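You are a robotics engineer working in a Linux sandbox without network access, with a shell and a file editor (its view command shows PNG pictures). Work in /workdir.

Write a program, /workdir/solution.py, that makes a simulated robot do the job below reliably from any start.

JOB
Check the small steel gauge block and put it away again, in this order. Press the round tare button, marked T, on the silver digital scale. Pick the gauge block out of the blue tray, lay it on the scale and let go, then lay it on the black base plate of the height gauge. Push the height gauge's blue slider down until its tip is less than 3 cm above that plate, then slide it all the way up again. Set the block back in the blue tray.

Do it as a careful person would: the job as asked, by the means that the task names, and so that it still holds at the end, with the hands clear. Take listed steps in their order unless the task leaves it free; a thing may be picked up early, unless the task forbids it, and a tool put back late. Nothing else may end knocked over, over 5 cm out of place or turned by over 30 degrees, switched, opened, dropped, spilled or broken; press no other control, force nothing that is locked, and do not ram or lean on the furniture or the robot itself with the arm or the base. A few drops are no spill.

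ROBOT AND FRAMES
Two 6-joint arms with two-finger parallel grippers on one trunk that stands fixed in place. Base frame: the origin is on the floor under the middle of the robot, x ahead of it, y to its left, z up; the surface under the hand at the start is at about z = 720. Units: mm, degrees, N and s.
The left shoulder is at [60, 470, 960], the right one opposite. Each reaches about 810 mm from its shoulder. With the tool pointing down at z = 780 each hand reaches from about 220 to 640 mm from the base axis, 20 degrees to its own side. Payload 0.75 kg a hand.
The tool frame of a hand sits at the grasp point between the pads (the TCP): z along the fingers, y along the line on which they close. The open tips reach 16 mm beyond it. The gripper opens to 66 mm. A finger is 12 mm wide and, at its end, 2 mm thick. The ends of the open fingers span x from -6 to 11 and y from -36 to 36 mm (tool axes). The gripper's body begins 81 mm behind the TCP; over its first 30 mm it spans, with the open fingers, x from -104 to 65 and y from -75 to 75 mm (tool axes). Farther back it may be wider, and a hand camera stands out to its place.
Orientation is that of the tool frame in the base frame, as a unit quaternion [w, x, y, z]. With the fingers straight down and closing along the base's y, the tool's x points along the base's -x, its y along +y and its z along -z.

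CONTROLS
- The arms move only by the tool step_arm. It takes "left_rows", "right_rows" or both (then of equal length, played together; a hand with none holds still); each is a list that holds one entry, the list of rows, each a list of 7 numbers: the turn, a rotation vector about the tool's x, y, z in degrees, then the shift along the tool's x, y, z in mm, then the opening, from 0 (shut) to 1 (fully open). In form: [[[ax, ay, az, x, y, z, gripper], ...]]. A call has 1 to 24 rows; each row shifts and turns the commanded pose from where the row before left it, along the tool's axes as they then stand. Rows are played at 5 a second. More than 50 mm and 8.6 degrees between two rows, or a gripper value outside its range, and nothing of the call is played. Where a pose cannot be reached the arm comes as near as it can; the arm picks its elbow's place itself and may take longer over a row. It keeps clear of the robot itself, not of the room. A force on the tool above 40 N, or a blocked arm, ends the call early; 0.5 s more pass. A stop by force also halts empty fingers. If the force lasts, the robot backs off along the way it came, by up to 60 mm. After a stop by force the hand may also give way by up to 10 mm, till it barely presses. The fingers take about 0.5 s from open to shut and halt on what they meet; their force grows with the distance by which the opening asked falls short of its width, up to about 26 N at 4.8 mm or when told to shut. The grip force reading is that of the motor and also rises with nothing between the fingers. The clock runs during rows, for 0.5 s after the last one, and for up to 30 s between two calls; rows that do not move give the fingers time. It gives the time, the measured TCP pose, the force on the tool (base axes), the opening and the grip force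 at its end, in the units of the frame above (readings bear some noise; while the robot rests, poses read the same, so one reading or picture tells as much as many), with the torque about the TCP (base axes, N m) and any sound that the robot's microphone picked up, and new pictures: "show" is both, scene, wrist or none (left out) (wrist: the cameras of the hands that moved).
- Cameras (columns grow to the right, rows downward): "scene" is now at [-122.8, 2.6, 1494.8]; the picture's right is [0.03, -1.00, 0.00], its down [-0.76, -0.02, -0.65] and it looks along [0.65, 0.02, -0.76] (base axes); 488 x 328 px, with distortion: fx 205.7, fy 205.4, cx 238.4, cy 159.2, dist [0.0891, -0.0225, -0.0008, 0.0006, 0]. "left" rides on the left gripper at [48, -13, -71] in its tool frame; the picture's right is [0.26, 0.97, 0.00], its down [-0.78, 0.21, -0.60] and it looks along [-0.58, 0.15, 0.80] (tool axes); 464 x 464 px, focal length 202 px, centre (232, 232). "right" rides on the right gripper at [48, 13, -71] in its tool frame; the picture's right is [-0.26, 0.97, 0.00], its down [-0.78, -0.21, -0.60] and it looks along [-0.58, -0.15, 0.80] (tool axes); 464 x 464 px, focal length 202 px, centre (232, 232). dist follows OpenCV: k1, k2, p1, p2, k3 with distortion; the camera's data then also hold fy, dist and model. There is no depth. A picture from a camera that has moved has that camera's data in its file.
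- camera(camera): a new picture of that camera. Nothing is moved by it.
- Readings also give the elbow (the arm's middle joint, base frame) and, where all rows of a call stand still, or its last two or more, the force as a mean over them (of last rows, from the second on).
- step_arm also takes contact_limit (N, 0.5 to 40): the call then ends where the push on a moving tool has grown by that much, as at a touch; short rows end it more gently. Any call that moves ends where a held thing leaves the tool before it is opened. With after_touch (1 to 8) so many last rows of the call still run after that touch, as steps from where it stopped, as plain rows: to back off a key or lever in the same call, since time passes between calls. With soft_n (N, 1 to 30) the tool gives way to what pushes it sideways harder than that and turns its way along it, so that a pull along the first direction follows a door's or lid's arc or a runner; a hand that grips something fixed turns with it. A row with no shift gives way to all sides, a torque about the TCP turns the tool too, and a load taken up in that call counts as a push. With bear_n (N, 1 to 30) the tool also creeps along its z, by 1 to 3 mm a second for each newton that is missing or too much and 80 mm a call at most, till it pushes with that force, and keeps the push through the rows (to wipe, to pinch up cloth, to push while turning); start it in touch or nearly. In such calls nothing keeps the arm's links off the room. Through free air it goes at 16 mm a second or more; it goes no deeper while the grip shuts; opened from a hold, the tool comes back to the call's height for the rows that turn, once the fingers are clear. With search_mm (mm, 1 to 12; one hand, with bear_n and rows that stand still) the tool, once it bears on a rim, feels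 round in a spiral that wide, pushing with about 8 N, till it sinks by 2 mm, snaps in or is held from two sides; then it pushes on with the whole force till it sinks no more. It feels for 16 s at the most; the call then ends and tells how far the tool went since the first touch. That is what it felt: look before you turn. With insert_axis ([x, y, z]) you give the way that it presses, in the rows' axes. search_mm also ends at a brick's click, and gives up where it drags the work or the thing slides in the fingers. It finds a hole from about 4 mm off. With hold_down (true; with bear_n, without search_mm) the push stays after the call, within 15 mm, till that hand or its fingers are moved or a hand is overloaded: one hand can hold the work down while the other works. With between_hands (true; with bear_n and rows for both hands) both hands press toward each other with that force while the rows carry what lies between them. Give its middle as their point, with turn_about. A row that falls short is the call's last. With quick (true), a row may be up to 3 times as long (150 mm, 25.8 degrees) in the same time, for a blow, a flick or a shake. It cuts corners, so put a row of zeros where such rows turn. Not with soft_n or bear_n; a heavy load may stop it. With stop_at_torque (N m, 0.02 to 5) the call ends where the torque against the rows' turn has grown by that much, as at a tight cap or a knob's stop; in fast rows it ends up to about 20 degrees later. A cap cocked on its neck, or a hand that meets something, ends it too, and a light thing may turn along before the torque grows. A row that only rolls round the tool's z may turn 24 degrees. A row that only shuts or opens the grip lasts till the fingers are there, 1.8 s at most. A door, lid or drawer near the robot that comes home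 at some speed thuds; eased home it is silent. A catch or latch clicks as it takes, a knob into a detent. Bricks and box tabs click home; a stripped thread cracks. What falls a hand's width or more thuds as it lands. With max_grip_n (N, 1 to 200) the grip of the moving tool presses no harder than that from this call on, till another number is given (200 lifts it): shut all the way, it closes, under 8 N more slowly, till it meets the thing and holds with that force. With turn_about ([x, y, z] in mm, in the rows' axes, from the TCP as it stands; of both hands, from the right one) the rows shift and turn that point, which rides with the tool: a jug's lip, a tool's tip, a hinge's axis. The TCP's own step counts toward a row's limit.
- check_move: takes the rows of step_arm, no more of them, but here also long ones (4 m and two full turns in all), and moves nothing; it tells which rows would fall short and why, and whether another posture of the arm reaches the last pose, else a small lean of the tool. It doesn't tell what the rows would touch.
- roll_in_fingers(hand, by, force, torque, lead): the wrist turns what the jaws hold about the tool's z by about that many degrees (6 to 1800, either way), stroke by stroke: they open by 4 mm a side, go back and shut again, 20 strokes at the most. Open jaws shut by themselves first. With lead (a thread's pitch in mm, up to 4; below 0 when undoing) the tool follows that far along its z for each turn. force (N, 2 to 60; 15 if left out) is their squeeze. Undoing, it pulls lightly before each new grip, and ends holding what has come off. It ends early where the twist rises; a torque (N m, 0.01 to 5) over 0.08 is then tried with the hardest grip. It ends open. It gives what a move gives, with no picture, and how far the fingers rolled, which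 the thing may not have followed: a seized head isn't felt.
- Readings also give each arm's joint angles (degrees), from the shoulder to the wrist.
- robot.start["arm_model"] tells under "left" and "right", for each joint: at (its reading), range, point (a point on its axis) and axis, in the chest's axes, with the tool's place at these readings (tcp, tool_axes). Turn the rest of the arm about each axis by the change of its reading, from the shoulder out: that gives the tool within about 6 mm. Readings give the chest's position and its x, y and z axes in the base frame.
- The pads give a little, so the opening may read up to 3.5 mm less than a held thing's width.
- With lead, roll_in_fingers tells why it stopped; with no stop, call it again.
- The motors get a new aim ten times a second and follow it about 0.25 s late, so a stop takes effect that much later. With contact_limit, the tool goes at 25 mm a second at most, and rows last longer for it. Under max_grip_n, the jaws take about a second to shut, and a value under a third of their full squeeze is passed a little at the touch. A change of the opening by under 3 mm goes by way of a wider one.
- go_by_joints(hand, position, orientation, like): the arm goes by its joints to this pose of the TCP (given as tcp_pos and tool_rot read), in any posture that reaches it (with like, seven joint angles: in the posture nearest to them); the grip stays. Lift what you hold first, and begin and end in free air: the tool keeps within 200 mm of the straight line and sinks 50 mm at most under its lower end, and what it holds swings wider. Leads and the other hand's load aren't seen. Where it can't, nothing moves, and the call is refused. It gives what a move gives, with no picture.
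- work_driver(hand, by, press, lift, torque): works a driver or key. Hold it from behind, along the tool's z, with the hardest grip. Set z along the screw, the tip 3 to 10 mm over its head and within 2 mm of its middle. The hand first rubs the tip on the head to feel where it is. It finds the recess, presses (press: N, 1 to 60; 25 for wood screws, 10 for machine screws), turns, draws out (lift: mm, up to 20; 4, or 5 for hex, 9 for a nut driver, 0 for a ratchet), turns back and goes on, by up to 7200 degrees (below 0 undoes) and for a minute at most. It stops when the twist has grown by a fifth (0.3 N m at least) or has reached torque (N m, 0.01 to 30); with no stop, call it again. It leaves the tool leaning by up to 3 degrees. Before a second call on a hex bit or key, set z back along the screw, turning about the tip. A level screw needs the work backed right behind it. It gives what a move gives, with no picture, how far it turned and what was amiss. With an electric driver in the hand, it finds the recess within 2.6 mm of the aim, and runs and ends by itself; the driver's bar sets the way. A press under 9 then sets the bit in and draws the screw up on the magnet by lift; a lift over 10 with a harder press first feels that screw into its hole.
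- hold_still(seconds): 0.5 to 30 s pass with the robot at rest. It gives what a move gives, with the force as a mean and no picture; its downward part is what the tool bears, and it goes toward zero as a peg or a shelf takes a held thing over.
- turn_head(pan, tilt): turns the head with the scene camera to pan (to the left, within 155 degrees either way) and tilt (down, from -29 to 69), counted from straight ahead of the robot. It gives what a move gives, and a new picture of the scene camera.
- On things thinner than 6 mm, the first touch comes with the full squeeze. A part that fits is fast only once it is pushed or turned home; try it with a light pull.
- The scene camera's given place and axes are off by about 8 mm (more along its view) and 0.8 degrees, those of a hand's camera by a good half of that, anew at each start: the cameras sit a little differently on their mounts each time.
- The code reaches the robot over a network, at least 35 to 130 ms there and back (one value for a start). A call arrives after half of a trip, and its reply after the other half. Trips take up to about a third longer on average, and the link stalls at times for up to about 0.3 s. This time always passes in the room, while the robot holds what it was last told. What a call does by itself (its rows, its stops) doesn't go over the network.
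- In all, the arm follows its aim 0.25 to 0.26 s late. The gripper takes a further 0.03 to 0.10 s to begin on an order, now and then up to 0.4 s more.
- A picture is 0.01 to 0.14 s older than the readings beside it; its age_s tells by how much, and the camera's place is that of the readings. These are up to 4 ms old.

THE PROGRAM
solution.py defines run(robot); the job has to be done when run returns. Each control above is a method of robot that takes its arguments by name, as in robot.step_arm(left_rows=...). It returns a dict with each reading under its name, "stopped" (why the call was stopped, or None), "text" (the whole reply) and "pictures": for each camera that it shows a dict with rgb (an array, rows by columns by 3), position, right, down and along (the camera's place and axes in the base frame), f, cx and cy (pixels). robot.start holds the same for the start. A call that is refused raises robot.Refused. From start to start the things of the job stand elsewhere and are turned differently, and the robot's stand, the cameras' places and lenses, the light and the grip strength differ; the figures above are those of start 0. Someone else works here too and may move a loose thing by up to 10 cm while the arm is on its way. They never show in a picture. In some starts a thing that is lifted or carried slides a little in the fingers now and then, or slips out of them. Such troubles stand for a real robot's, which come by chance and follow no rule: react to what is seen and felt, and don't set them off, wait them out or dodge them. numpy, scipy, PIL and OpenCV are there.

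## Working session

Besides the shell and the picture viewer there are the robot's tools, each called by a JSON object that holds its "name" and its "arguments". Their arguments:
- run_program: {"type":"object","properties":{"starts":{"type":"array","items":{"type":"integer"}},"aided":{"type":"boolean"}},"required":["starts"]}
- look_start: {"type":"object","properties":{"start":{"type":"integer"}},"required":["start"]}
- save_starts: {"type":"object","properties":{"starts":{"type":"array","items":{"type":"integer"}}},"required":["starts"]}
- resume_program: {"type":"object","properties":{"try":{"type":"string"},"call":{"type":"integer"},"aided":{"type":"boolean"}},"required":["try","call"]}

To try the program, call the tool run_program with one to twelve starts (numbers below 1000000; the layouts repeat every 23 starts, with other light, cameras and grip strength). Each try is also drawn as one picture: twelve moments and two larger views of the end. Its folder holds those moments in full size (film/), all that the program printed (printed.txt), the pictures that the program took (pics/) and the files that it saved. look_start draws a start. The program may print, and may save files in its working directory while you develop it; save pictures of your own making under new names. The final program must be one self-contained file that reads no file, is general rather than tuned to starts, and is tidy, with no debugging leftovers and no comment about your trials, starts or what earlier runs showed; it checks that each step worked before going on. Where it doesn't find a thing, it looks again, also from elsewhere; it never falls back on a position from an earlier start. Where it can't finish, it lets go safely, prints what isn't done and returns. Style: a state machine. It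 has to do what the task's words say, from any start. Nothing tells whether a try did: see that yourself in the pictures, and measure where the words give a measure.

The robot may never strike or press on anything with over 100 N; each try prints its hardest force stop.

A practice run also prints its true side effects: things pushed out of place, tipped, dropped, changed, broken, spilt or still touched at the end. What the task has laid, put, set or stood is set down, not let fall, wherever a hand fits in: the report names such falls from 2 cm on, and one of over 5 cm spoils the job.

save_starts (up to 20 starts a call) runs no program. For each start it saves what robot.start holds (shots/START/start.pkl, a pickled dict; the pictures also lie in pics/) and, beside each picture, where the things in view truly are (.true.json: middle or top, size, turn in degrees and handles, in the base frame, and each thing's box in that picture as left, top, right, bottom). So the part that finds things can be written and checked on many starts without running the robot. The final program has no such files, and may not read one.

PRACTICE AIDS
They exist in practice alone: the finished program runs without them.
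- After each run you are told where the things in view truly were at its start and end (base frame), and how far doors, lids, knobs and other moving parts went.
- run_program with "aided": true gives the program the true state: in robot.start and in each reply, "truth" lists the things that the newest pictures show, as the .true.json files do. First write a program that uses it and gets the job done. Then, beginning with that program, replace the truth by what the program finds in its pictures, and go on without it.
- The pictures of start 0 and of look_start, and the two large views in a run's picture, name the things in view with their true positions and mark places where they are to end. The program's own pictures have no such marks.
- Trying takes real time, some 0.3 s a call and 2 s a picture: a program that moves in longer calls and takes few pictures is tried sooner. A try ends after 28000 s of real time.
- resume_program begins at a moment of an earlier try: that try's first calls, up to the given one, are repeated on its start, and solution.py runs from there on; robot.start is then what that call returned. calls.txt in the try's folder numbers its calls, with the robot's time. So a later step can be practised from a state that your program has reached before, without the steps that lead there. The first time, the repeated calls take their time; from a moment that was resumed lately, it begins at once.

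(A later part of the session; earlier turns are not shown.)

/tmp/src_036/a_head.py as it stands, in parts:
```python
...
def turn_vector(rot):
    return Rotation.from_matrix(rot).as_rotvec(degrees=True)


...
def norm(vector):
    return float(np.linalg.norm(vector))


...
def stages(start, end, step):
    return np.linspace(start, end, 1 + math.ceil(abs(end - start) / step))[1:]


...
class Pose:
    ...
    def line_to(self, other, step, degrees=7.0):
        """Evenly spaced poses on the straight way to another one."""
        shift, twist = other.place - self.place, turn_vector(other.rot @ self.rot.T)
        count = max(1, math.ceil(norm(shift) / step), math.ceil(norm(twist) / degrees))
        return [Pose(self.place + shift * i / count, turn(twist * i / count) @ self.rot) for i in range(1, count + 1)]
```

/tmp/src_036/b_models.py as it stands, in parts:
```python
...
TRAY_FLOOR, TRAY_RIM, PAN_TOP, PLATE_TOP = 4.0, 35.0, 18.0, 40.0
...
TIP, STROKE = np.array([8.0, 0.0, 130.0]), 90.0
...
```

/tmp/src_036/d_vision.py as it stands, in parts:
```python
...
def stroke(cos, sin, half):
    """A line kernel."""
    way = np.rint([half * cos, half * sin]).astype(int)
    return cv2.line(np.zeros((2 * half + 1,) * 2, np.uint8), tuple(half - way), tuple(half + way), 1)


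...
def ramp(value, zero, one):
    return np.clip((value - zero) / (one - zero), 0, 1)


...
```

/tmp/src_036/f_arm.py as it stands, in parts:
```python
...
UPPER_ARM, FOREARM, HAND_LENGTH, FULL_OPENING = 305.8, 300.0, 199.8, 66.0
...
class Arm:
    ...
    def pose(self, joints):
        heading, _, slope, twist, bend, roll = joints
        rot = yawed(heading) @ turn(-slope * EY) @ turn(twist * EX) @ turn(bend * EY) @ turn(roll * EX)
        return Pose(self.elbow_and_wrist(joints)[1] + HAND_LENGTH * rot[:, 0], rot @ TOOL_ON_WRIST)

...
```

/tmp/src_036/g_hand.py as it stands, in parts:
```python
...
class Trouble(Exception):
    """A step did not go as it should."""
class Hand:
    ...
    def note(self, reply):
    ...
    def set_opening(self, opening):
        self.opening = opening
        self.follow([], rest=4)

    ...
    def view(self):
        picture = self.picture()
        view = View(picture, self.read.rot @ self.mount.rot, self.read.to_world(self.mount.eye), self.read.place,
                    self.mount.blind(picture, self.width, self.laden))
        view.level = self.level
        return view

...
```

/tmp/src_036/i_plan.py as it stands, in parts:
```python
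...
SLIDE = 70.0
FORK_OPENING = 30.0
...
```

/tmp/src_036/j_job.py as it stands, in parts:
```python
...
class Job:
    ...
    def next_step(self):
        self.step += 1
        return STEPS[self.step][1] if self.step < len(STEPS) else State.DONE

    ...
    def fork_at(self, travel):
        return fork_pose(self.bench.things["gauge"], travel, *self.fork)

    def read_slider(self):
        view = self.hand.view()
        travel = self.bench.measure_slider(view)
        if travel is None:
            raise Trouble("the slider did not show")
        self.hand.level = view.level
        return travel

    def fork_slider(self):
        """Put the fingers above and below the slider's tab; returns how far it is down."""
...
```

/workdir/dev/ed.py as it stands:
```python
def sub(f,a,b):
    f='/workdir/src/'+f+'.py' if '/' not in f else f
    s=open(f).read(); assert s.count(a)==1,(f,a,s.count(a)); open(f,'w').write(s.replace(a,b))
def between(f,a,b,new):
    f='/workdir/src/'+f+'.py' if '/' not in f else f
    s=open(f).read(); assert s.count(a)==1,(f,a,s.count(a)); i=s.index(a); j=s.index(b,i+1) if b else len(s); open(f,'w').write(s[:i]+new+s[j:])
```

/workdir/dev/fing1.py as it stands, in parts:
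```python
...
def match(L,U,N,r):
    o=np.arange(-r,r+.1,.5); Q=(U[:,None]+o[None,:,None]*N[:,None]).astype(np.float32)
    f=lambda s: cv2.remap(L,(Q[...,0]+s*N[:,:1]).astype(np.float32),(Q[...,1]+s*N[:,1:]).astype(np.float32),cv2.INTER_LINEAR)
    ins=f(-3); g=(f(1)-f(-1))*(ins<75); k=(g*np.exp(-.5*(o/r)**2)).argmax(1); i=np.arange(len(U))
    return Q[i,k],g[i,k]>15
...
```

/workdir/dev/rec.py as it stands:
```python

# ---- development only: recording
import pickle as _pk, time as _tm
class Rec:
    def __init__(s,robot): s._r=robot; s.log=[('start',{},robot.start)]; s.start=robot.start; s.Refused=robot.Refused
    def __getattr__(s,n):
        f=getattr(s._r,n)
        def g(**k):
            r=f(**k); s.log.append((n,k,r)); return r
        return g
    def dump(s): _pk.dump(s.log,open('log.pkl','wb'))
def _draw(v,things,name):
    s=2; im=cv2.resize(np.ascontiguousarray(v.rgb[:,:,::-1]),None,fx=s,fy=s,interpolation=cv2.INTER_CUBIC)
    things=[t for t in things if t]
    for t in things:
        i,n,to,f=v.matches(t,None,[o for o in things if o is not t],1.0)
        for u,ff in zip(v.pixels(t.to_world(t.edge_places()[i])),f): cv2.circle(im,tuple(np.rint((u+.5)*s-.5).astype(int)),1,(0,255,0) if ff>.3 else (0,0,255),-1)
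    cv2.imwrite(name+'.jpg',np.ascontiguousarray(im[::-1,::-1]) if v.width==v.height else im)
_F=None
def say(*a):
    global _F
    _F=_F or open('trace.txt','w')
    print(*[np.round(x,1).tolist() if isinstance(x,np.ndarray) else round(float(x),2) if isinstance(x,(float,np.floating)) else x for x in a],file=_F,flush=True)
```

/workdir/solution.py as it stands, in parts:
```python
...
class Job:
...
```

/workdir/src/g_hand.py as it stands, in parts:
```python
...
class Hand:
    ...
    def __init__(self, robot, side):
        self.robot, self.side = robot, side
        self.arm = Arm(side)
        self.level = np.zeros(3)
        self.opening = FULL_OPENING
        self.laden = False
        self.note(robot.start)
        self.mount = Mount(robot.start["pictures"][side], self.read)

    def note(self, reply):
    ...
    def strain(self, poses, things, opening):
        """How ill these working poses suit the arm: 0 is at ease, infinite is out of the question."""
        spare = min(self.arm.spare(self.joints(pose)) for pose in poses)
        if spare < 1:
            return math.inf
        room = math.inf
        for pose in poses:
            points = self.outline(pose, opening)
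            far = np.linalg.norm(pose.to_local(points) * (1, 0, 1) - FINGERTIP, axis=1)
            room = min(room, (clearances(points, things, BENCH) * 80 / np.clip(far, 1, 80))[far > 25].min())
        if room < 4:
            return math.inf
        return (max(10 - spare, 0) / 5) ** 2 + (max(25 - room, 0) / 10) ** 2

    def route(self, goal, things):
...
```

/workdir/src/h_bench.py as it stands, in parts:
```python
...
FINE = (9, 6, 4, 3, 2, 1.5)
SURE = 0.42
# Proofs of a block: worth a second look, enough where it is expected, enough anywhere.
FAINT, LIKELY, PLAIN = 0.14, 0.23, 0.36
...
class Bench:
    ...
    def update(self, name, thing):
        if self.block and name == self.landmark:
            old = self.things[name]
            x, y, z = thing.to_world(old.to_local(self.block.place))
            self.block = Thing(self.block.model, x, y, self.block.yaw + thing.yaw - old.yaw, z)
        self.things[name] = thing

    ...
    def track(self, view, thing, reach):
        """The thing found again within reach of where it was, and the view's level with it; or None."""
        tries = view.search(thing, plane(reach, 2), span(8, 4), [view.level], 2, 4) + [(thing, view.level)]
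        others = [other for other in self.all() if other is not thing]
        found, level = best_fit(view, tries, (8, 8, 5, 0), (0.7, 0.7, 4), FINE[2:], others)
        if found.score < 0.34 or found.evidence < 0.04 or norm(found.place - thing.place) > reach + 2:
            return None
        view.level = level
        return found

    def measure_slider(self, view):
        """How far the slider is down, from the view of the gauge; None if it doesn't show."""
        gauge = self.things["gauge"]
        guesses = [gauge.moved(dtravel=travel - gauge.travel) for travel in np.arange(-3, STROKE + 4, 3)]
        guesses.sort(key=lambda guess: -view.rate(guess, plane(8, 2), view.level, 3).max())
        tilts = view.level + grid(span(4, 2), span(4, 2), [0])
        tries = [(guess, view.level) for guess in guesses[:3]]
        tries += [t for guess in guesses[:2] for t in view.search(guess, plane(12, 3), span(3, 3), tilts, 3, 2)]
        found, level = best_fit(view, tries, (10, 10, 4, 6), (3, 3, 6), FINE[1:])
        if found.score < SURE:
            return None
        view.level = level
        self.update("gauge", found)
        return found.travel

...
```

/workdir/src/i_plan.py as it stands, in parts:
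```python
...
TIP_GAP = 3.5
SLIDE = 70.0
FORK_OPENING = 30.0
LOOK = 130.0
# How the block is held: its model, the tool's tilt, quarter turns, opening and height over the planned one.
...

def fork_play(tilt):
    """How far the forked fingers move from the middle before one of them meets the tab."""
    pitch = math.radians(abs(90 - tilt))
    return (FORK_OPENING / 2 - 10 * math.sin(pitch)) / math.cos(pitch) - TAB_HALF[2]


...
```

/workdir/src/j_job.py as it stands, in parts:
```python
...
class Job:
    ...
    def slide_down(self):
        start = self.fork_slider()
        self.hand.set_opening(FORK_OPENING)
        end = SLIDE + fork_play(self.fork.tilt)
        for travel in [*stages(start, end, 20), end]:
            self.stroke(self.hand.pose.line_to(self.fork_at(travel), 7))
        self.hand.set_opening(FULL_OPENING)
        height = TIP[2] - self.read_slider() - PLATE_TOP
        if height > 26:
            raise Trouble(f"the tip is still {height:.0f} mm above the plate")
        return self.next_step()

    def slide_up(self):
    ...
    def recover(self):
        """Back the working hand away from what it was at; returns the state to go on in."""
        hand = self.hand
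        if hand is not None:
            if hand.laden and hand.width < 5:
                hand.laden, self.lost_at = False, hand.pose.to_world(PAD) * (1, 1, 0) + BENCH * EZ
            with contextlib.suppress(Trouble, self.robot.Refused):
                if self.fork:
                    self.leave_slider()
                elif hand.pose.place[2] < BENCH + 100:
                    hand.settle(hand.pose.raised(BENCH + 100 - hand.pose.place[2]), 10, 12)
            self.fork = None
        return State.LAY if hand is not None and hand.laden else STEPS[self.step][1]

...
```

```bash
cd /workdir; awk '/== slide_up/{c++} c>=1' runs/027_start82/trace.txt | awk '/== pick/{exit} 1' | cut -c1-150 | grep -v "^   #" ; grep "gauge slider slides" -h runs/027_start82/*.txt | head -2;  python - <<'E'
import glob,re,numpy as np
v=[]
for d in sorted(glob.glob('runs/0[23]*')):
    try: T=open(d+'/trace.txt').read().split('\n')
    except Exception: continue
    st='';last=None
    for l in T:
        if l.startswith('=='):
            if st=='slide_up' and last: v.append(last)
            st=l.split()[1]; last=None
        elif st=='slide_up' and (m:=re.match(r'\s+\d+sl OK gauge (\S+) (\S+) \[.*?\] (\S+) (\S+)',l)): last=(float(m[4]),d[5:])
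v.sort(); print(len(v),np.percentile([x[0] for x in v],[0,5,50,95,100]),v[-12:])
E
```

```text
== slide_up 5 call 108
  30sl OK gauge 0.59 0.48 [545.8, 430.2, 720.0] 1.21 3.27 lv [-2.8, -0.3, -5.7]  1.3s
!! the slider is still 3 mm down
== recover 5 call 127
== slide_up 5 call 127
  plan_fork left Fork(bearing=60, tilt=70, roll=90) 1.1s
  31sv OK gauge 0.61 0.58 [544.2, 434.4, 720.0] 1.17 3.0 lv [-2.7, -1.2, -1.9]  0.7s
  32sl OK gauge 0.6 0.58 [544.0, 434.4, 720.0] 1.29 2.91 lv [-2.8, -1.2, -2.0]  0.9s
  33sl OK gauge 0.62 0.57 [546.5, 434.1, 720.0] 0.77 3.09 lv [-2.8, -1.3, -3.5]  1.0s
  34sl OK gauge 0.61 0.54 [547.0, 433.4, 720.0] 0.79 3.33 lv [-2.7, -1.4, -4.2]  0.6s
  35sl OK gauge 0.62 0.52 [546.6, 432.9, 720.0] 1.11 0.13 lv [-2.7, -1.1, -5.1]  1.4s
61 [-1.52 -1.07 -0.3   1.87  3.31] [(0.36, '020_start57'), (0.36, '029_start94'), (0.52, '029_start97'), (0.84, '020_start55'), (0.92, '020_start51'), (0.97, '027_start85'), (1.32, '026_start74'), (1.4, '036_start117'), (1.87, '036_start110'), (2.55, '029_start105'), (3.27, '027_start82'), (3.31, '020_start59')]
```

```bash
cd /workdir; python - <<'E'
import sys; sys.path.insert(0,'dev')
from ed import *
sub('h_bench','''SURE = 0.42
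''','''# Scores of a fit: enough where the thing is expected, enough anywhere.
FAIR, SURE = 0.34, 0.42
''')
sub('h_bench','if found.score < 0.34 or found.evidence','if found.score < FAIR or found.evidence')
sub('h_bench','''        if found.score < SURE:
            return None
        view.level = level
        self.update("gauge", found)
''','''        expected = norm(found.place - gauge.place) < 15 and abs(found.travel - gauge.travel) < 9
        if found.score < (FAIR if expected else SURE):
            return None
        view.level = level
        self.update("gauge", found)
''')
sub('g_hand','''        self.laden = False
        self.note(robot.start)
''','''        self.laden = False
        self.mishaps = []
        self.note(robot.start)
''')
sub('g_hand','''        return (max(10 - spare, 0) / 5) ** 2 + (max(25 - room, 0) / 10) ** 2
''','''        return (max(10 - spare, 0) / 5) ** 2 + (max(25 - room, 0) / 10) ** 2 + self.reluctance(poses[0])

    def reluctance(self, pose):
        """The cost of a pose like those in which things have gone wrong more than once."""
        alike = [ramp(norm(turn_vector(pose.rot @ old.rot.T)), 14, 7) * ramp(norm(pose.place - old.place), 220, 150)
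                 for old in self.mishaps]
        return 1.5 * max(sum(alike) - 1, 0)
''')
sub('j_job','''        if hand is not None:
            if hand.laden and hand.width < 5:
''','''        if hand is not None:
            hand.mishaps.append(hand.pose)
            if hand.laden and hand.width < 5:
''')
sub('j_job','''        start = self.fork_slider()
        self.hand.set_opening(FORK_OPENING)
        end = SLIDE + fork_play(self.fork.tilt)
        for travel in [*stages(start, end, 20), end]:
            self.stroke(self.hand.pose.line_to(self.fork_at(travel), 7))
        self.hand.set_opening(FULL_OPENING)
        height = TIP[2] - self.read_slider() - PLATE_TOP
        if height > 26:
            raise Trouble(f"the tip is still {height:.0f} mm above the plate")
        return self.next_step()
''','''        travel = self.fork_slider()
        if tip_height(travel) > LOW_ENOUGH:
            self.hand.set_opening(FORK_OPENING)
            end = SLIDE + fork_play(self.fork.tilt)
            for stage in [*stages(travel, end, 20), end]:
                self.stroke(self.hand.pose.line_to(self.fork_at(stage), 7))
            self.hand.set_opening(FULL_OPENING)
            travel = self.read_slider()
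        if tip_height(travel) > LOW_ENOUGH:
            raise Trouble(f"the tip is still {tip_height(travel):.0f} mm above the plate")
        return self.next_step()
''')
sub('i_plan','''SLIDE = 70.0
''','''SLIDE = 70.0
LOW_ENOUGH = 26.0
''')
sub('i_plan','''def fork_play(tilt):
''','''def tip_height(travel):
    """How far the gauge's tip is above its plate when the slider is that far down."""
    return TIP[2] - travel - PLATE_TOP


def fork_play(tilt):
''')
E
awk 'length>120' src/*.py; cat dev/x_drop.py; ls dev
```

```text
import random as _rnd
STEPS[1:]=[("scale",State.PICK,"scale"),("gauge",State.PICK,"gauge"),("tray",State.PICK,"tray"),("clear",State.CLEAR,None)]
_J=[]; _done=collections.Counter()
_init=Job.__init__
def _i(self,robot): _init(self,robot); _J.append(self); _rnd.seed(str(robot.start['left_tcp_pos'])+str(robot.start['right_tcp_pos'])+str(robot.start['left_contact_force']))
Job.__init__=_i
_move=Hand.move
def _m(h,path,rest=1):
    j=_J[0]
    if h.laden and len(path)>5 and _done[j.step]<1 and norm((path[-1].place-h.pose.place)[:2])>60:
        _done[j.step]+=1; k=_rnd.randint(0,len(path)-1); k=min(k,20); path=path[:k+2]
        poses=[h.read]+[h.as_read(p) for p in path]
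        rows=[[*map(float,[*turn_vector(a.rot.T@b.rot),*a.to_local(b.place)]),0.0 if i<k else (h.width+14)/66] for i,(a,b) in enumerate(zip(poses,poses[1:]))][:24]
        h.note(h.robot.step_arm(**{f'{h.side}_rows':[rows+[rows[-1][6:] and [0]*6+[(h.width+14)/66]]][:24]}))
        say('  DROP',k,h.pose.place); h.set_opening(0)
        raise Trouble('the block slipped out of the fingers')
    return _move(h,path,rest)
Hand.move=_m
ba1.py
ba2.py
ba3.py
base0.py
chain.py
crop.py
ctx.sh
data.py
dbg.py
e1.py
e2.py
e3.py
ed.py
feas.py
fing1.py
fing2.py
fing3.py
fr.py
geo.py
jumps.py
lag1.py
lean.py
lean2.py
lean3.py
lean4.py
lib.py
margins.py
mc.py
mcmove.py
mcroute.py
mcroute2.py
mem.py
mk.sh
mont.py
mounts.pkl
moves.py
ov1.py
ov2.py
ov3.py
ov4.py
plan1.py
plan2.py
plot.py
pm.py
r11.py
r4.py
r64.py
r71.py
rec.py
sbreg.py
sc1.py
sc2.py
slstat.py
sum.py
summ.py
svstat.py
t1.py
t10.py
t11.py
t12.py
t13.py
t14.py
t15.py
t2.py
t3.py
t4.py
t5.py
t6.py
t7.py
t8.py
t9.py
troom.py
vroom.py
x_drag.py
x_drop.py
x_head.py
x_lean.py
x_tip.py
x_under.py
```

```bash
cd /workdir; cat > dev/x_fail.py <<'E'
_n=collections.Counter()
def _fail(key,n=3):
    _n[key]+=1
    if _n[key]<=n: raise Trouble('forced')
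_tr=Job.track
def _t(self,name):
    r=_tr(self,name)
    if self.step in(1,3): _fail(('t',self.step))
    return r
Job.track=_t
_ci=Job.close_in
def _c(self,pose,heights):
    _ci(self,pose,heights[:1])
    if self.step in(2,6): _fail(('c',self.step))
    _ci(self,pose,heights[1:])
Job.close_in=_c
_fs=Job.fork_slider
def _f2(self):
    r=_fs(self); _fail(('f',self.step)); return r
Job.fork_slider=_f2
E
cat src/*.py dev/rec.py dev/dbg.py dev/x_fail.py > solution.py; python -c "exec(open('solution.py').read())"
```

```text
(no output)
```

{"name": "run_program", "arguments": {"starts": [106,108,0,5,9,20,3,18]}}

```text
start 106: the program ran to its end; ended at 278 s after 118 calls; force stops 0; side effects: none; picture: runs/037_start106/film.png
truly, at the start (base frame, mm): digital scale tare button middle [245.0, -156.0, 739.0], slid to -0.0 (shut 0.0, open 2.0); gauge block middle [387.0, 34.0, 728.0], turned -135.0 degrees; digital scale pan top [358.0, -191.0, 738.0], turned -135.0 degrees; height gauge plate top [577.0, -14.0, 760.0], turned -135.0 degrees; gauge slider middle [636.0, -78.0, 908.0], slid to 1.5 (shut 0.0, open 90.0); parts tray top [387.0, 34.0, 724.0], turned -45.0 degrees; digital scale middle [345.0, -178.0, 729.0], turned -135.0 degrees; parts tray middle [387.0, 34.0, 737.0], turned -45.0 degrees; aluminium blank middle [398.0, -380.0, 732.0], turned -132.0 degrees; chip brush middle [575.0, -238.0, 728.0], turned -129.0 degrees
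truly, at the end (base frame, mm): digital scale tare button middle [245.0, -156.0, 739.0], slid to -0.0 (shut 0.0, open 2.0); gauge block middle [271.0, -145.0, 742.0], turned -69.0 degrees; digital scale pan top [357.0, -191.0, 738.0], turned -135.0 degrees; height gauge plate top [577.0, -14.0, 760.0], turned -135.0 degrees; gauge slider middle [636.0, -78.0, 908.0], slid to 1.5 (shut 0.0, open 90.0); parts tray top [388.0, 34.0, 724.0], turned -45.0 degrees; milled part middle [317.0, -546.0, 732.0], turned -139.0 degrees; aluminium blank middle [398.0, -380.0, 732.0], turned -132.0 degrees
truly, parts that move: digital scale tare button slides from 0 (shut) to 2 (open) mm: -0 at the start, -0 to 2 on the way, -0 at the end; gauge slider slides from 0 (shut) to 90 (open) mm: 1.5 at the start, 1.5 to 1.5 on the way, 1.5 at the end
Could not press the tare button: forced.
Could not press the tare button: forced.
Could not press the tare button: forced.
Could not pick up the block: forced.
Could not pick up the block: forced.
Could not pick up the block: forced.
Could not pick up the block: the block was not where it had been.
Could not pick up the block: there is no clear way for the right hand.
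Could not pick up the block: there is no clear way for the right hand.
Could not pick up the block: there is no clear way for the right hand.
Could not pick up the block: there is no clear way for the right hand.
Could not pick up the block: there is no clear way for the right hand.
Could not pick up the block: there is no clear way for the right hand.
Could not pick up the block: there is no clear way for the right hand.
Could not pick up the block: there is no clear way for the right hand.
Could not pick up the block: there is no clear way for the right hand.
Not done: lay the block on the base plate; push the slider down; slide the slider up; set the block back in the tray; take the hands away.

start 108: the program ran to its end; ended at 631 s after 384 calls; force stops 0; side effects: none; picture: runs/037_start108/film.png
truly, at the start (base frame, mm): digital scale tare button middle [250.0, -151.0, 739.0], slid to -0.0 (shut 0.0, open 2.0); gauge block middle [392.0, 39.0, 728.0], turned -135.0 degrees; digital scale pan top [363.0, -186.0, 738.0], turned -135.0 degrees; height gauge plate top [582.0, -9.0, 760.0], turned -135.0 degrees; gauge slider middle [641.0, -73.0, 908.0], slid to 1.5 (shut 0.0, open 90.0); parts tray top [392.0, 39.0, 724.0], turned -45.0 degrees; digital scale middle [350.0, -173.0, 729.0], turned -135.0 degrees; parts tray middle [392.0, 39.0, 737.0], turned -45.0 degrees; aluminium blank middle [403.0, -375.0, 732.0], turned -132.0 degrees; chip brush middle [580.0, -233.0, 728.0], turned -129.0 degrees
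truly, at the end (base frame, mm): gauge block middle [389.0, 36.0, 728.0], turned -134.0 degrees; digital scale pan top [363.0, -186.0, 738.0], turned -135.0 degrees; height gauge plate top [587.0, -10.0, 760.0], turned -132.0 degrees; gauge slider middle [649.0, -71.0, 909.0], slid to 0.1 (shut 0.0, open 90.0); parts tray top [391.0, 40.0, 724.0], turned -45.0 degrees; milled part middle [322.0, -541.0, 732.0], turned -139.0 degrees; aluminium blank middle [403.0, -375.0, 732.0], turned -132.0 degrees
truly, parts that move: digital scale tare button slides from 0 (shut) to 2 (open) mm: -0 at the start, -0 to 2 on the way, -0 at the end; gauge slider slides from 0 (shut) to 90 (open) mm: 1.5 at the start, -0 to 86.4 on the way, 0.1 at the end; left vice lever turns from 0 (shut) to 62 (open) degrees: -0 at the start, -0 to -0 on the way, -0 at the end
Could not press the tare button: forced.
Could not press the tare button: forced.
Could not press the tare button: forced.
Could not pick up the block: forced.
Could not pick up the block: forced.
Could not pick up the block: forced.
Could not lay the block down: forced.
Could not lay the block down: forced.
Could not lay the block down: forced.
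Could not push the slider down: forced.
Could not push the slider down: forced.
Could not push the slider down: forced.
Could not slide the slider up: the slider is still 3 mm down.
Could not slide the slider up: forced.
Could not slide the slider up: forced.
Could not slide the slider up: forced.
Could not pick up the block: forced.
Could not pick up the block: forced.
Could not pick up the block: forced.
The job is done.

start 0: the program ran to its end; ended at 497 s after 309 calls; force stops 0; side effects: none; picture: runs/037_start0/film.png
truly, at the start (base frame, mm): digital scale tare button middle [432.0, -85.0, 739.0], slid to -0.0 (shut 0.0, open 2.0); gauge block middle [398.0, 150.0, 728.0], turned -90.0 degrees; digital scale pan top [536.0, -30.0, 738.0], turned -90.0 degrees; height gauge plate top [566.0, 250.0, 760.0], turned -90.0 degrees; gauge slider middle [653.0, 247.0, 908.0], slid to 1.5 (shut 0.0, open 90.0); parts tray top [398.0, 150.0, 724.0], turned 0.0 degrees; parts tray middle [398.0, 150.0, 737.0], turned 0.0 degrees; height gauge middle [593.0, 250.0, 858.0], turned -90.0 degrees; digital scale middle [518.0, -30.0, 729.0], turned -90.0 degrees
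truly, at the end (base frame, mm): digital scale tare button middle [432.0, -85.0, 739.0], slid to -0.0 (shut 0.0, open 2.0); gauge block middle [376.0, 155.0, 728.0], turned 88.0 degrees; digital scale pan top [536.0, -30.0, 738.0], turned -90.0 degrees; height gauge plate top [566.0, 250.0, 760.0], turned -90.0 degrees; gauge slider middle [653.0, 247.0, 909.0], slid to 0.1 (shut 0.0, open 90.0); parts tray top [397.0, 158.0, 724.0], turned -1.0 degrees
truly, parts that move: digital scale tare button slides from 0 (shut) to 2 (open) mm: -0 at the start, -0 to 2 on the way, -0 at the end; gauge slider slides from 0 (shut) to 90 (open) mm: 1.5 at the start, -0 to 73.5 on the way, 0.1 at the end
Could not press the tare button: forced.
Could not press the tare button: forced.
Could not press the tare button: forced.
Could not pick up the block: forced.
Could not pick up the block: forced.
Could not pick up the block: forced.
Could not lay the block down: forced.
Could not lay the block down: forced.
Could not lay the block down: forced.
Could not push the slider down: forced.
Could not push the slider down: forced.
Could not push the slider down: forced.
Could not pick up the block: forced.
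Could not pick up the block: forced.
Could not pick up the block: forced.
The job is done.

start 5: the program ran to its end; ended at 455 s after 299 calls; force stops 0; side effects: none; picture: runs/037_start5/film.png
truly, at the start (base frame, mm): digital scale tare button middle [322.0, -371.0, 739.0], slid to -0.0 (shut 0.0, open 2.0); gauge block middle [464.0, -181.0, 728.0], turned -135.0 degrees; digital scale pan top [434.0, -406.0, 738.0], turned -135.0 degrees; height gauge plate top [653.0, -229.0, 760.0], turned -135.0 degrees; gauge slider middle [713.0, -293.0, 908.0], slid to 1.5 (shut 0.0, open 90.0); parts tray top [464.0, -181.0, 724.0], turned -45.0 degrees; milled part middle [735.0, 571.0, 946.0], turned -135.0 degrees; digital scale middle [422.0, -393.0, 729.0], turned -135.0 degrees; milled part middle [819.0, 486.0, 976.0], turned -135.0 degrees
truly, at the end (base frame, mm): digital scale tare button middle [322.0, -371.0, 739.0], slid to -0.0 (shut 0.0, open 2.0); gauge block middle [448.0, -171.0, 728.0], turned 43.0 degrees; digital scale pan top [434.0, -406.0, 738.0], turned -135.0 degrees; height gauge plate top [655.0, -230.0, 760.0], turned -134.0 degrees; gauge slider middle [715.0, -293.0, 909.0], slid to 0.1 (shut 0.0, open 90.0); parts tray top [464.0, -181.0, 724.0], turned -45.0 degrees; digital scale middle [422.0, -393.0, 729.0], turned -135.0 degrees; aluminium blank middle [475.0, -595.0, 732.0], turned -132.0 degrees
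truly, parts that move: digital scale tare button slides from 0 (shut) to 2 (open) mm: -0 at the start, -0 to 2 on the way, -0 at the end; gauge slider slides from 0 (shut) to 90 (open) mm: 1.5 at the start, -0 to 77.2 on the way, 0.1 at the end
Could not press the tare button: forced.
Could not press the tare button: forced.
Could not press the tare button: forced.
Could not pick up the block: forced.
Could not pick up the block: forced.
Could not pick up the block: forced.
Could not lay the block down: forced.
Could not lay the block down: forced.
Could not lay the block down: forced.
Could not push the slider down: forced.
Could not push the slider down: forced.
Could not push the slider down: forced.
Could not pick up the block: forced.
Could not pick up the block: forced.
Could not pick up the block: forced.
The job is done.

start 9: the program ran to its end; ended at 499 s after 298 calls; force stops 0; side effects: none; picture: runs/037_start9/film.png
truly, at the start (base frame, mm): digital scale tare button middle [384.0, -149.0, 739.0], slid to -0.0 (shut 0.0, open 2.0); gauge block middle [350.0, 86.0, 728.0], turned -90.0 degrees; digital scale pan top [488.0, -94.0, 738.0], turned -90.0 degrees; height gauge plate top [518.0, 186.0, 760.0], turned -90.0 degrees; gauge slider middle [605.0, 183.0, 908.0], slid to 1.5 (shut 0.0, open 90.0); parts tray top [350.0, 86.0, 724.0], turned 0.0 degrees; parts tray middle [350.0, 86.0, 737.0], turned 0.0 degrees; digital scale middle [470.0, -94.0, 729.0], turned -90.0 degrees; height gauge middle [545.0, 186.0, 858.0], turned -90.0 degrees
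truly, at the end (base frame, mm): digital scale tare button middle [384.0, -149.0, 739.0], slid to -0.0 (shut 0.0, open 2.0); gauge block middle [345.0, 86.0, 728.0], turned -91.0 degrees; digital scale pan top [488.0, -94.0, 738.0], turned -90.0 degrees; height gauge plate top [518.0, 186.0, 760.0], turned -90.0 degrees; gauge slider middle [605.0, 183.0, 909.0], slid to 0.1 (shut 0.0, open 90.0); parts tray top [350.0, 86.0, 724.0], turned 0.0 degrees
truly, parts that move: digital scale tare button slides from 0 (shut) to 2 (open) mm: -0 at the start, -0 to 2 on the way, -0 at the end; gauge slider slides from 0 (shut) to 90 (open) mm: 1.5 at the start, -0 to 79.3 on the way, 0.1 at the end
Could not press the tare button: forced.
Could not press the tare button: forced.
Could not press the tare button: forced.
Could not pick up the block: forced.
Could not pick up the block: forced.
Could not pick up the block: forced.
Could not lay the block down: forced.
Could not lay the block down: forced.
Could not lay the block down: forced.
Could not push the slider down: forced.
Could not push the slider down: forced.
Could not push the slider down: forced.
Could not pick up the block: forced.
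Could not pick up the block: forced.
Could not pick up the block: forced.
The job is done.

start 20: the program ran to its end; ended at 461 s after 286 calls; force stops 0; side effects: none; picture: runs/037_start20/film.png
truly, at the start (base frame, mm): digital scale tare button middle [324.0, -35.0, 739.0], slid to -0.0 (shut 0.0, open 2.0); gauge block middle [290.0, 200.0, 728.0], turned -90.0 degrees; digital scale pan top [428.0, 20.0, 738.0], turned -90.0 degrees; height gauge plate top [458.0, 300.0, 760.0], turned -90.0 degrees; gauge slider middle [545.0, 297.0, 908.0], slid to 1.5 (shut 0.0, open 90.0); parts tray top [290.0, 200.0, 724.0], turned 0.0 degrees; parts tray middle [290.0, 200.0, 737.0], turned 0.0 degrees; height gauge middle [485.0, 300.0, 858.0], turned -90.0 degrees; milled part middle [650.0, -260.0, 732.0], turned -94.0 degrees
truly, at the end (base frame, mm): gauge block middle [331.0, 199.0, 728.0], turned -90.0 degrees; digital scale pan top [428.0, 20.0, 738.0], turned -90.0 degrees; height gauge plate top [458.0, 300.0, 760.0], turned -90.0 degrees; gauge slider middle [545.0, 297.0, 909.0], slid to 0.1 (shut 0.0, open 90.0); parts tray top [290.0, 200.0, 724.0], turned 0.0 degrees; height gauge middle [485.0, 300.0, 858.0], turned -90.0 degrees
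truly, parts that move: digital scale tare button slides from 0 (shut) to 2 (open) mm: -0 at the start, -0 to 2 on the way, -0 at the end; gauge slider slides from 0 (shut) to 90 (open) mm: 1.5 at the start, -0 to 74.1 on the way, 0.1 at the end
Could not press the tare button: forced.
Could not press the tare button: forced.
Could not press the tare button: forced.
Could not pick up the block: forced.
Could not pick up the block: forced.
Could not pick up the block: forced.
Could not lay the block down: forced.
Could not lay the block down: forced.
Could not lay the block down: forced.
Could not push the slider down: forced.
Could not push the slider down: forced.
Could not push the slider down: forced.
Could not pick up the block: forced.
Could not pick up the block: forced.
Could not pick up the block: forced.
The job is done.

start 3: the program ran to its end; ended at 625 s after 354 calls; force stops 0; side effects: none; picture: runs/037_start3/film.png
truly, at the start (base frame, mm): digital scale tare button middle [384.0, -40.0, 739.0], slid to -0.0 (shut 0.0, open 2.0); gauge block middle [350.0, 195.0, 728.0], turned -90.0 degrees; digital scale pan top [488.0, 15.0, 738.0], turned -90.0 degrees; height gauge plate top [518.0, 295.0, 760.0], turned -90.0 degrees; gauge slider middle [605.0, 292.0, 908.0], slid to 1.5 (shut 0.0, open 90.0); parts tray top [350.0, 195.0, 724.0], turned 0.0 degrees; digital scale middle [470.0, 15.0, 729.0], turned -90.0 degrees; parts tray middle [350.0, 195.0, 737.0], turned 0.0 degrees
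truly, at the end (base frame, mm): digital scale tare button middle [384.0, -40.0, 739.0], slid to -0.0 (shut 0.0, open 2.0); gauge block middle [325.0, 197.0, 728.0], turned -92.0 degrees; digital scale pan top [488.0, 15.0, 738.0], turned -90.0 degrees; height gauge plate top [518.0, 295.0, 760.0], turned -90.0 degrees; gauge slider middle [605.0, 292.0, 909.0], slid to 0.1 (shut 0.0, open 90.0); parts tray top [350.0, 196.0, 724.0], turned 0.0 degrees
truly, parts that move: digital scale tare button slides from 0 (shut) to 2 (open) mm: -0 at the start, -0 to 2 on the way, -0 at the end; gauge slider slides from 0 (shut) to 90 (open) mm: 1.5 at the start, 0 to 75.8 on the way, 0.1 at the end
Could not press the tare button: forced.
Could not press the tare button: forced.
Could not press the tare button: forced.
Could not pick up the block: forced.
Could not pick up the block: forced.
Could not pick up the block: forced.
Could not pick up the block: the block slipped out of the fingers.
Could not lay the block down: forced.
Could not lay the block down: forced.
Could not lay the block down: forced.
Could not push the slider down: forced.
Could not push the slider down: forced.
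Could not push the slider down: forced.
Could not pick up the block: forced.
Could not pick up the block: forced.
Could not pick up the block: forced.
The job is done.

start 18: the program ran to its end; ended at 496 s after 301 calls; force stops 0; side effects: none; picture: runs/037_start18/film.png
truly, at the start (base frame, mm): digital scale tare button middle [384.0, -141.0, 739.0], slid to -0.0 (shut 0.0, open 2.0); gauge block middle [350.0, 94.0, 728.0], turned -90.0 degrees; digital scale pan top [488.0, -86.0, 738.0], turned -90.0 degrees; height gauge plate top [518.0, 194.0, 760.0], turned -90.0 degrees; gauge slider middle [605.0, 191.0, 908.0], slid to 1.5 (shut 0.0, open 90.0); parts tray top [350.0, 94.0, 724.0], turned 0.0 degrees; digital scale middle [470.0, -86.0, 729.0], turned -90.0 degrees; parts tray middle [350.0, 94.0, 737.0], turned 0.0 degrees; height gauge middle [545.0, 194.0, 858.0], turned -90.0 degrees
truly, at the end (base frame, mm): digital scale tare button middle [384.0, -141.0, 739.0], slid to -0.0 (shut 0.0, open 2.0); gauge block middle [332.0, 95.0, 728.0], turned 92.0 degrees; digital scale pan top [488.0, -86.0, 738.0], turned -90.0 degrees; height gauge plate top [518.0, 194.0, 760.0], turned -90.0 degrees; gauge slider middle [605.0, 191.0, 909.0], slid to 0.1 (shut 0.0, open 90.0); parts tray top [350.0, 94.0, 724.0], turned 0.0 degrees
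truly, parts that move: digital scale tare button slides from 0 (shut) to 2 (open) mm: -0 at the start, -0 to 2 on the way, -0 at the end; gauge slider slides from 0 (shut) to 90 (open) mm: 1.5 at the start, -0 to 73.4 on the way, 0.1 at the end
Could not press the tare button: forced.
Could not press the tare button: forced.
Could not press the tare button: forced.
Could not pick up the block: forced.
Could not pick up the block: forced.
Could not pick up the block: forced.
Could not lay the block down: forced.
Could not lay the block down: forced.
Could not lay the block down: forced.
Could not push the slider down: forced.
Could not push the slider down: forced.
Could not push the slider down: forced.
Could not pick up the block: forced.
Could not pick up the block: forced.
Could not pick up the block: forced.
The job is done.
```

```bash
cd /workdir; awk '/== pick 3/{c++} c>=1' runs/037_start106/trace.txt | cut -c1-220 | head -80
```

```text
== pick 3 call 105
  carry 1.97 left 36 1 59.0
   #106 l 211.3 1 [327.9, -53.9, 866.3] miss [-1.1, -0.1, 0.7] F [9.1, -18.8, -3.5] w 66.2 0.0 j 32.6
   #107 l 212.1 0 [327.8, -53.7, 866.2] miss  F [9.7, -17.5, -4.6] w 66.2 0.1 j 32.6
  32sv OK scale 0.67 0.99 [351.5, -177.1, 720.0] -42.38 0.0 lv [1.7, -1.7, -3.1]  0.9s
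  33fb OK 0 0.65 0.63 [361.5, -126.3, 738.0] -154.2 0.0 lv [1.7, -1.7, -1.8] scale 0.3s
   #108 l 214.9 4 [363.6, -124.2, 831.3] miss [3.6, -0.8, 22.9] F [-10.1, 23.1, 2.0] w 58.9 0.2 j 49.9
   #109 l 215.8 1 [360.4, -123.6, 807.1] miss [0.4, -0.2, -1.3] F [-11.1, 20.9, 4.5] w 58.9 0.0 j 52.5
   #110 l 216.6 0 [360.4, -123.8, 807.3] miss  F [-10.1, 18.9, 4.5] w 58.9 0.1 j 52.5
  34fb FAIL lv [1.7, -1.7, -1.8] scale 7.3s
!! the block was not where it had been
== recover 3 call 110
   #111 l 224.9 1 [359.5, -122.9, 806.2] miss [-0.9, 0.9, -13.8] F [1.3, -1.5, -3.4] w 58.9 0.1 j 52.6
   #112 l 225.8 1 [358.2, -122.1, 808.0] miss [-2.2, 1.7, -12.0] F [7.7, -14.1, -7.6] w 58.9 0.1 j 52.3
== pick 3 call 112
== seek_block 3 call 112
   #113 l 227.4 3 [340.2, -86.0, 881.8] miss [0.8, 2.1, -0.4] F [-0.7, 3.9, -7.8] w 58.9 0.0 j 46.2
   #114 l 228.8 0 [340.1, -86.0, 882.6] miss  F [-0.8, 3.2, -7.4] w 65.9 0.1 j 46.1
   #115 l 229.6 0 [340.1, -86.2, 883.1] miss  F [-0.1, 1.6, -6.9] w 65.9 0.1 j 46.1
  35sv OK scale 0.69 0.93 [346.3, -177.3, 720.0] -43.08 0.0 lv [2.5, -2.2, -0.1]  1.0s
  36sb OK 0 0.37 0.61 [271.2, -146.2, 738.0] 23.48 0.0 lv [2.5, -2.2, -0.1] scale 8.0s
  carry 9.33 right 36 2 44.0
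   #116 l 245.7 15 [326.9, 475.7, 1115.9] miss [-3.1, 5.7, -4.1] F [-7.3, -2.1, -9.5] w 65.9 0.1 j -15.2
   #117 l 246.7 1 [328.4, 471.5, 1121.5] miss [-1.6, 1.5, 1.5] F [-9.3, 0.9, -9.5] w 65.9 0.1 j -14.8
!! there is no clear way for the right hand
== recover 3 call 117
== pick 3 call 117
  carry 9.33 right 36 2 44.0
!! there is no clear way for the right hand
== recover 3 call 117
== pick 3 call 117
  carry 9.33 right 36 2 44.0
!! there is no clear way for the right hand
== recover 3 call 117
== pick 3 call 117
  carry 9.33 right 36 2 44.0
!! there is no clear way for the right hand
== recover 3 call 117
== pick 3 call 117
  carry 9.33 right 36 2 44.0
!! there is no clear way for the right hand
== recover 3 call 117
== pick 3 call 117
  carry 9.33 right 36 2 44.0
!! there is no clear way for the right hand
== recover 3 call 117
== pick 3 call 117
  carry 9.33 right 36 2 44.0
!! there is no clear way for the right hand
== recover 3 call 117
== pick 3 call 117
  carry 9.33 right 36 2 44.0
!! there is no clear way for the right hand
== recover 3 call 117
== pick 3 call 117
  carry 9.33 right 36 2 44.0
!! there is no clear way for the right hand
== recover 3 call 117
== recover 3 call 117
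   #118 r 277.6 1 [330.1, -471.8, 1121.1] miss [0.1, -1.8, 1.1] F [-10.9, -0.4, -11.2] w 0.0 16.5 j -13.3
```

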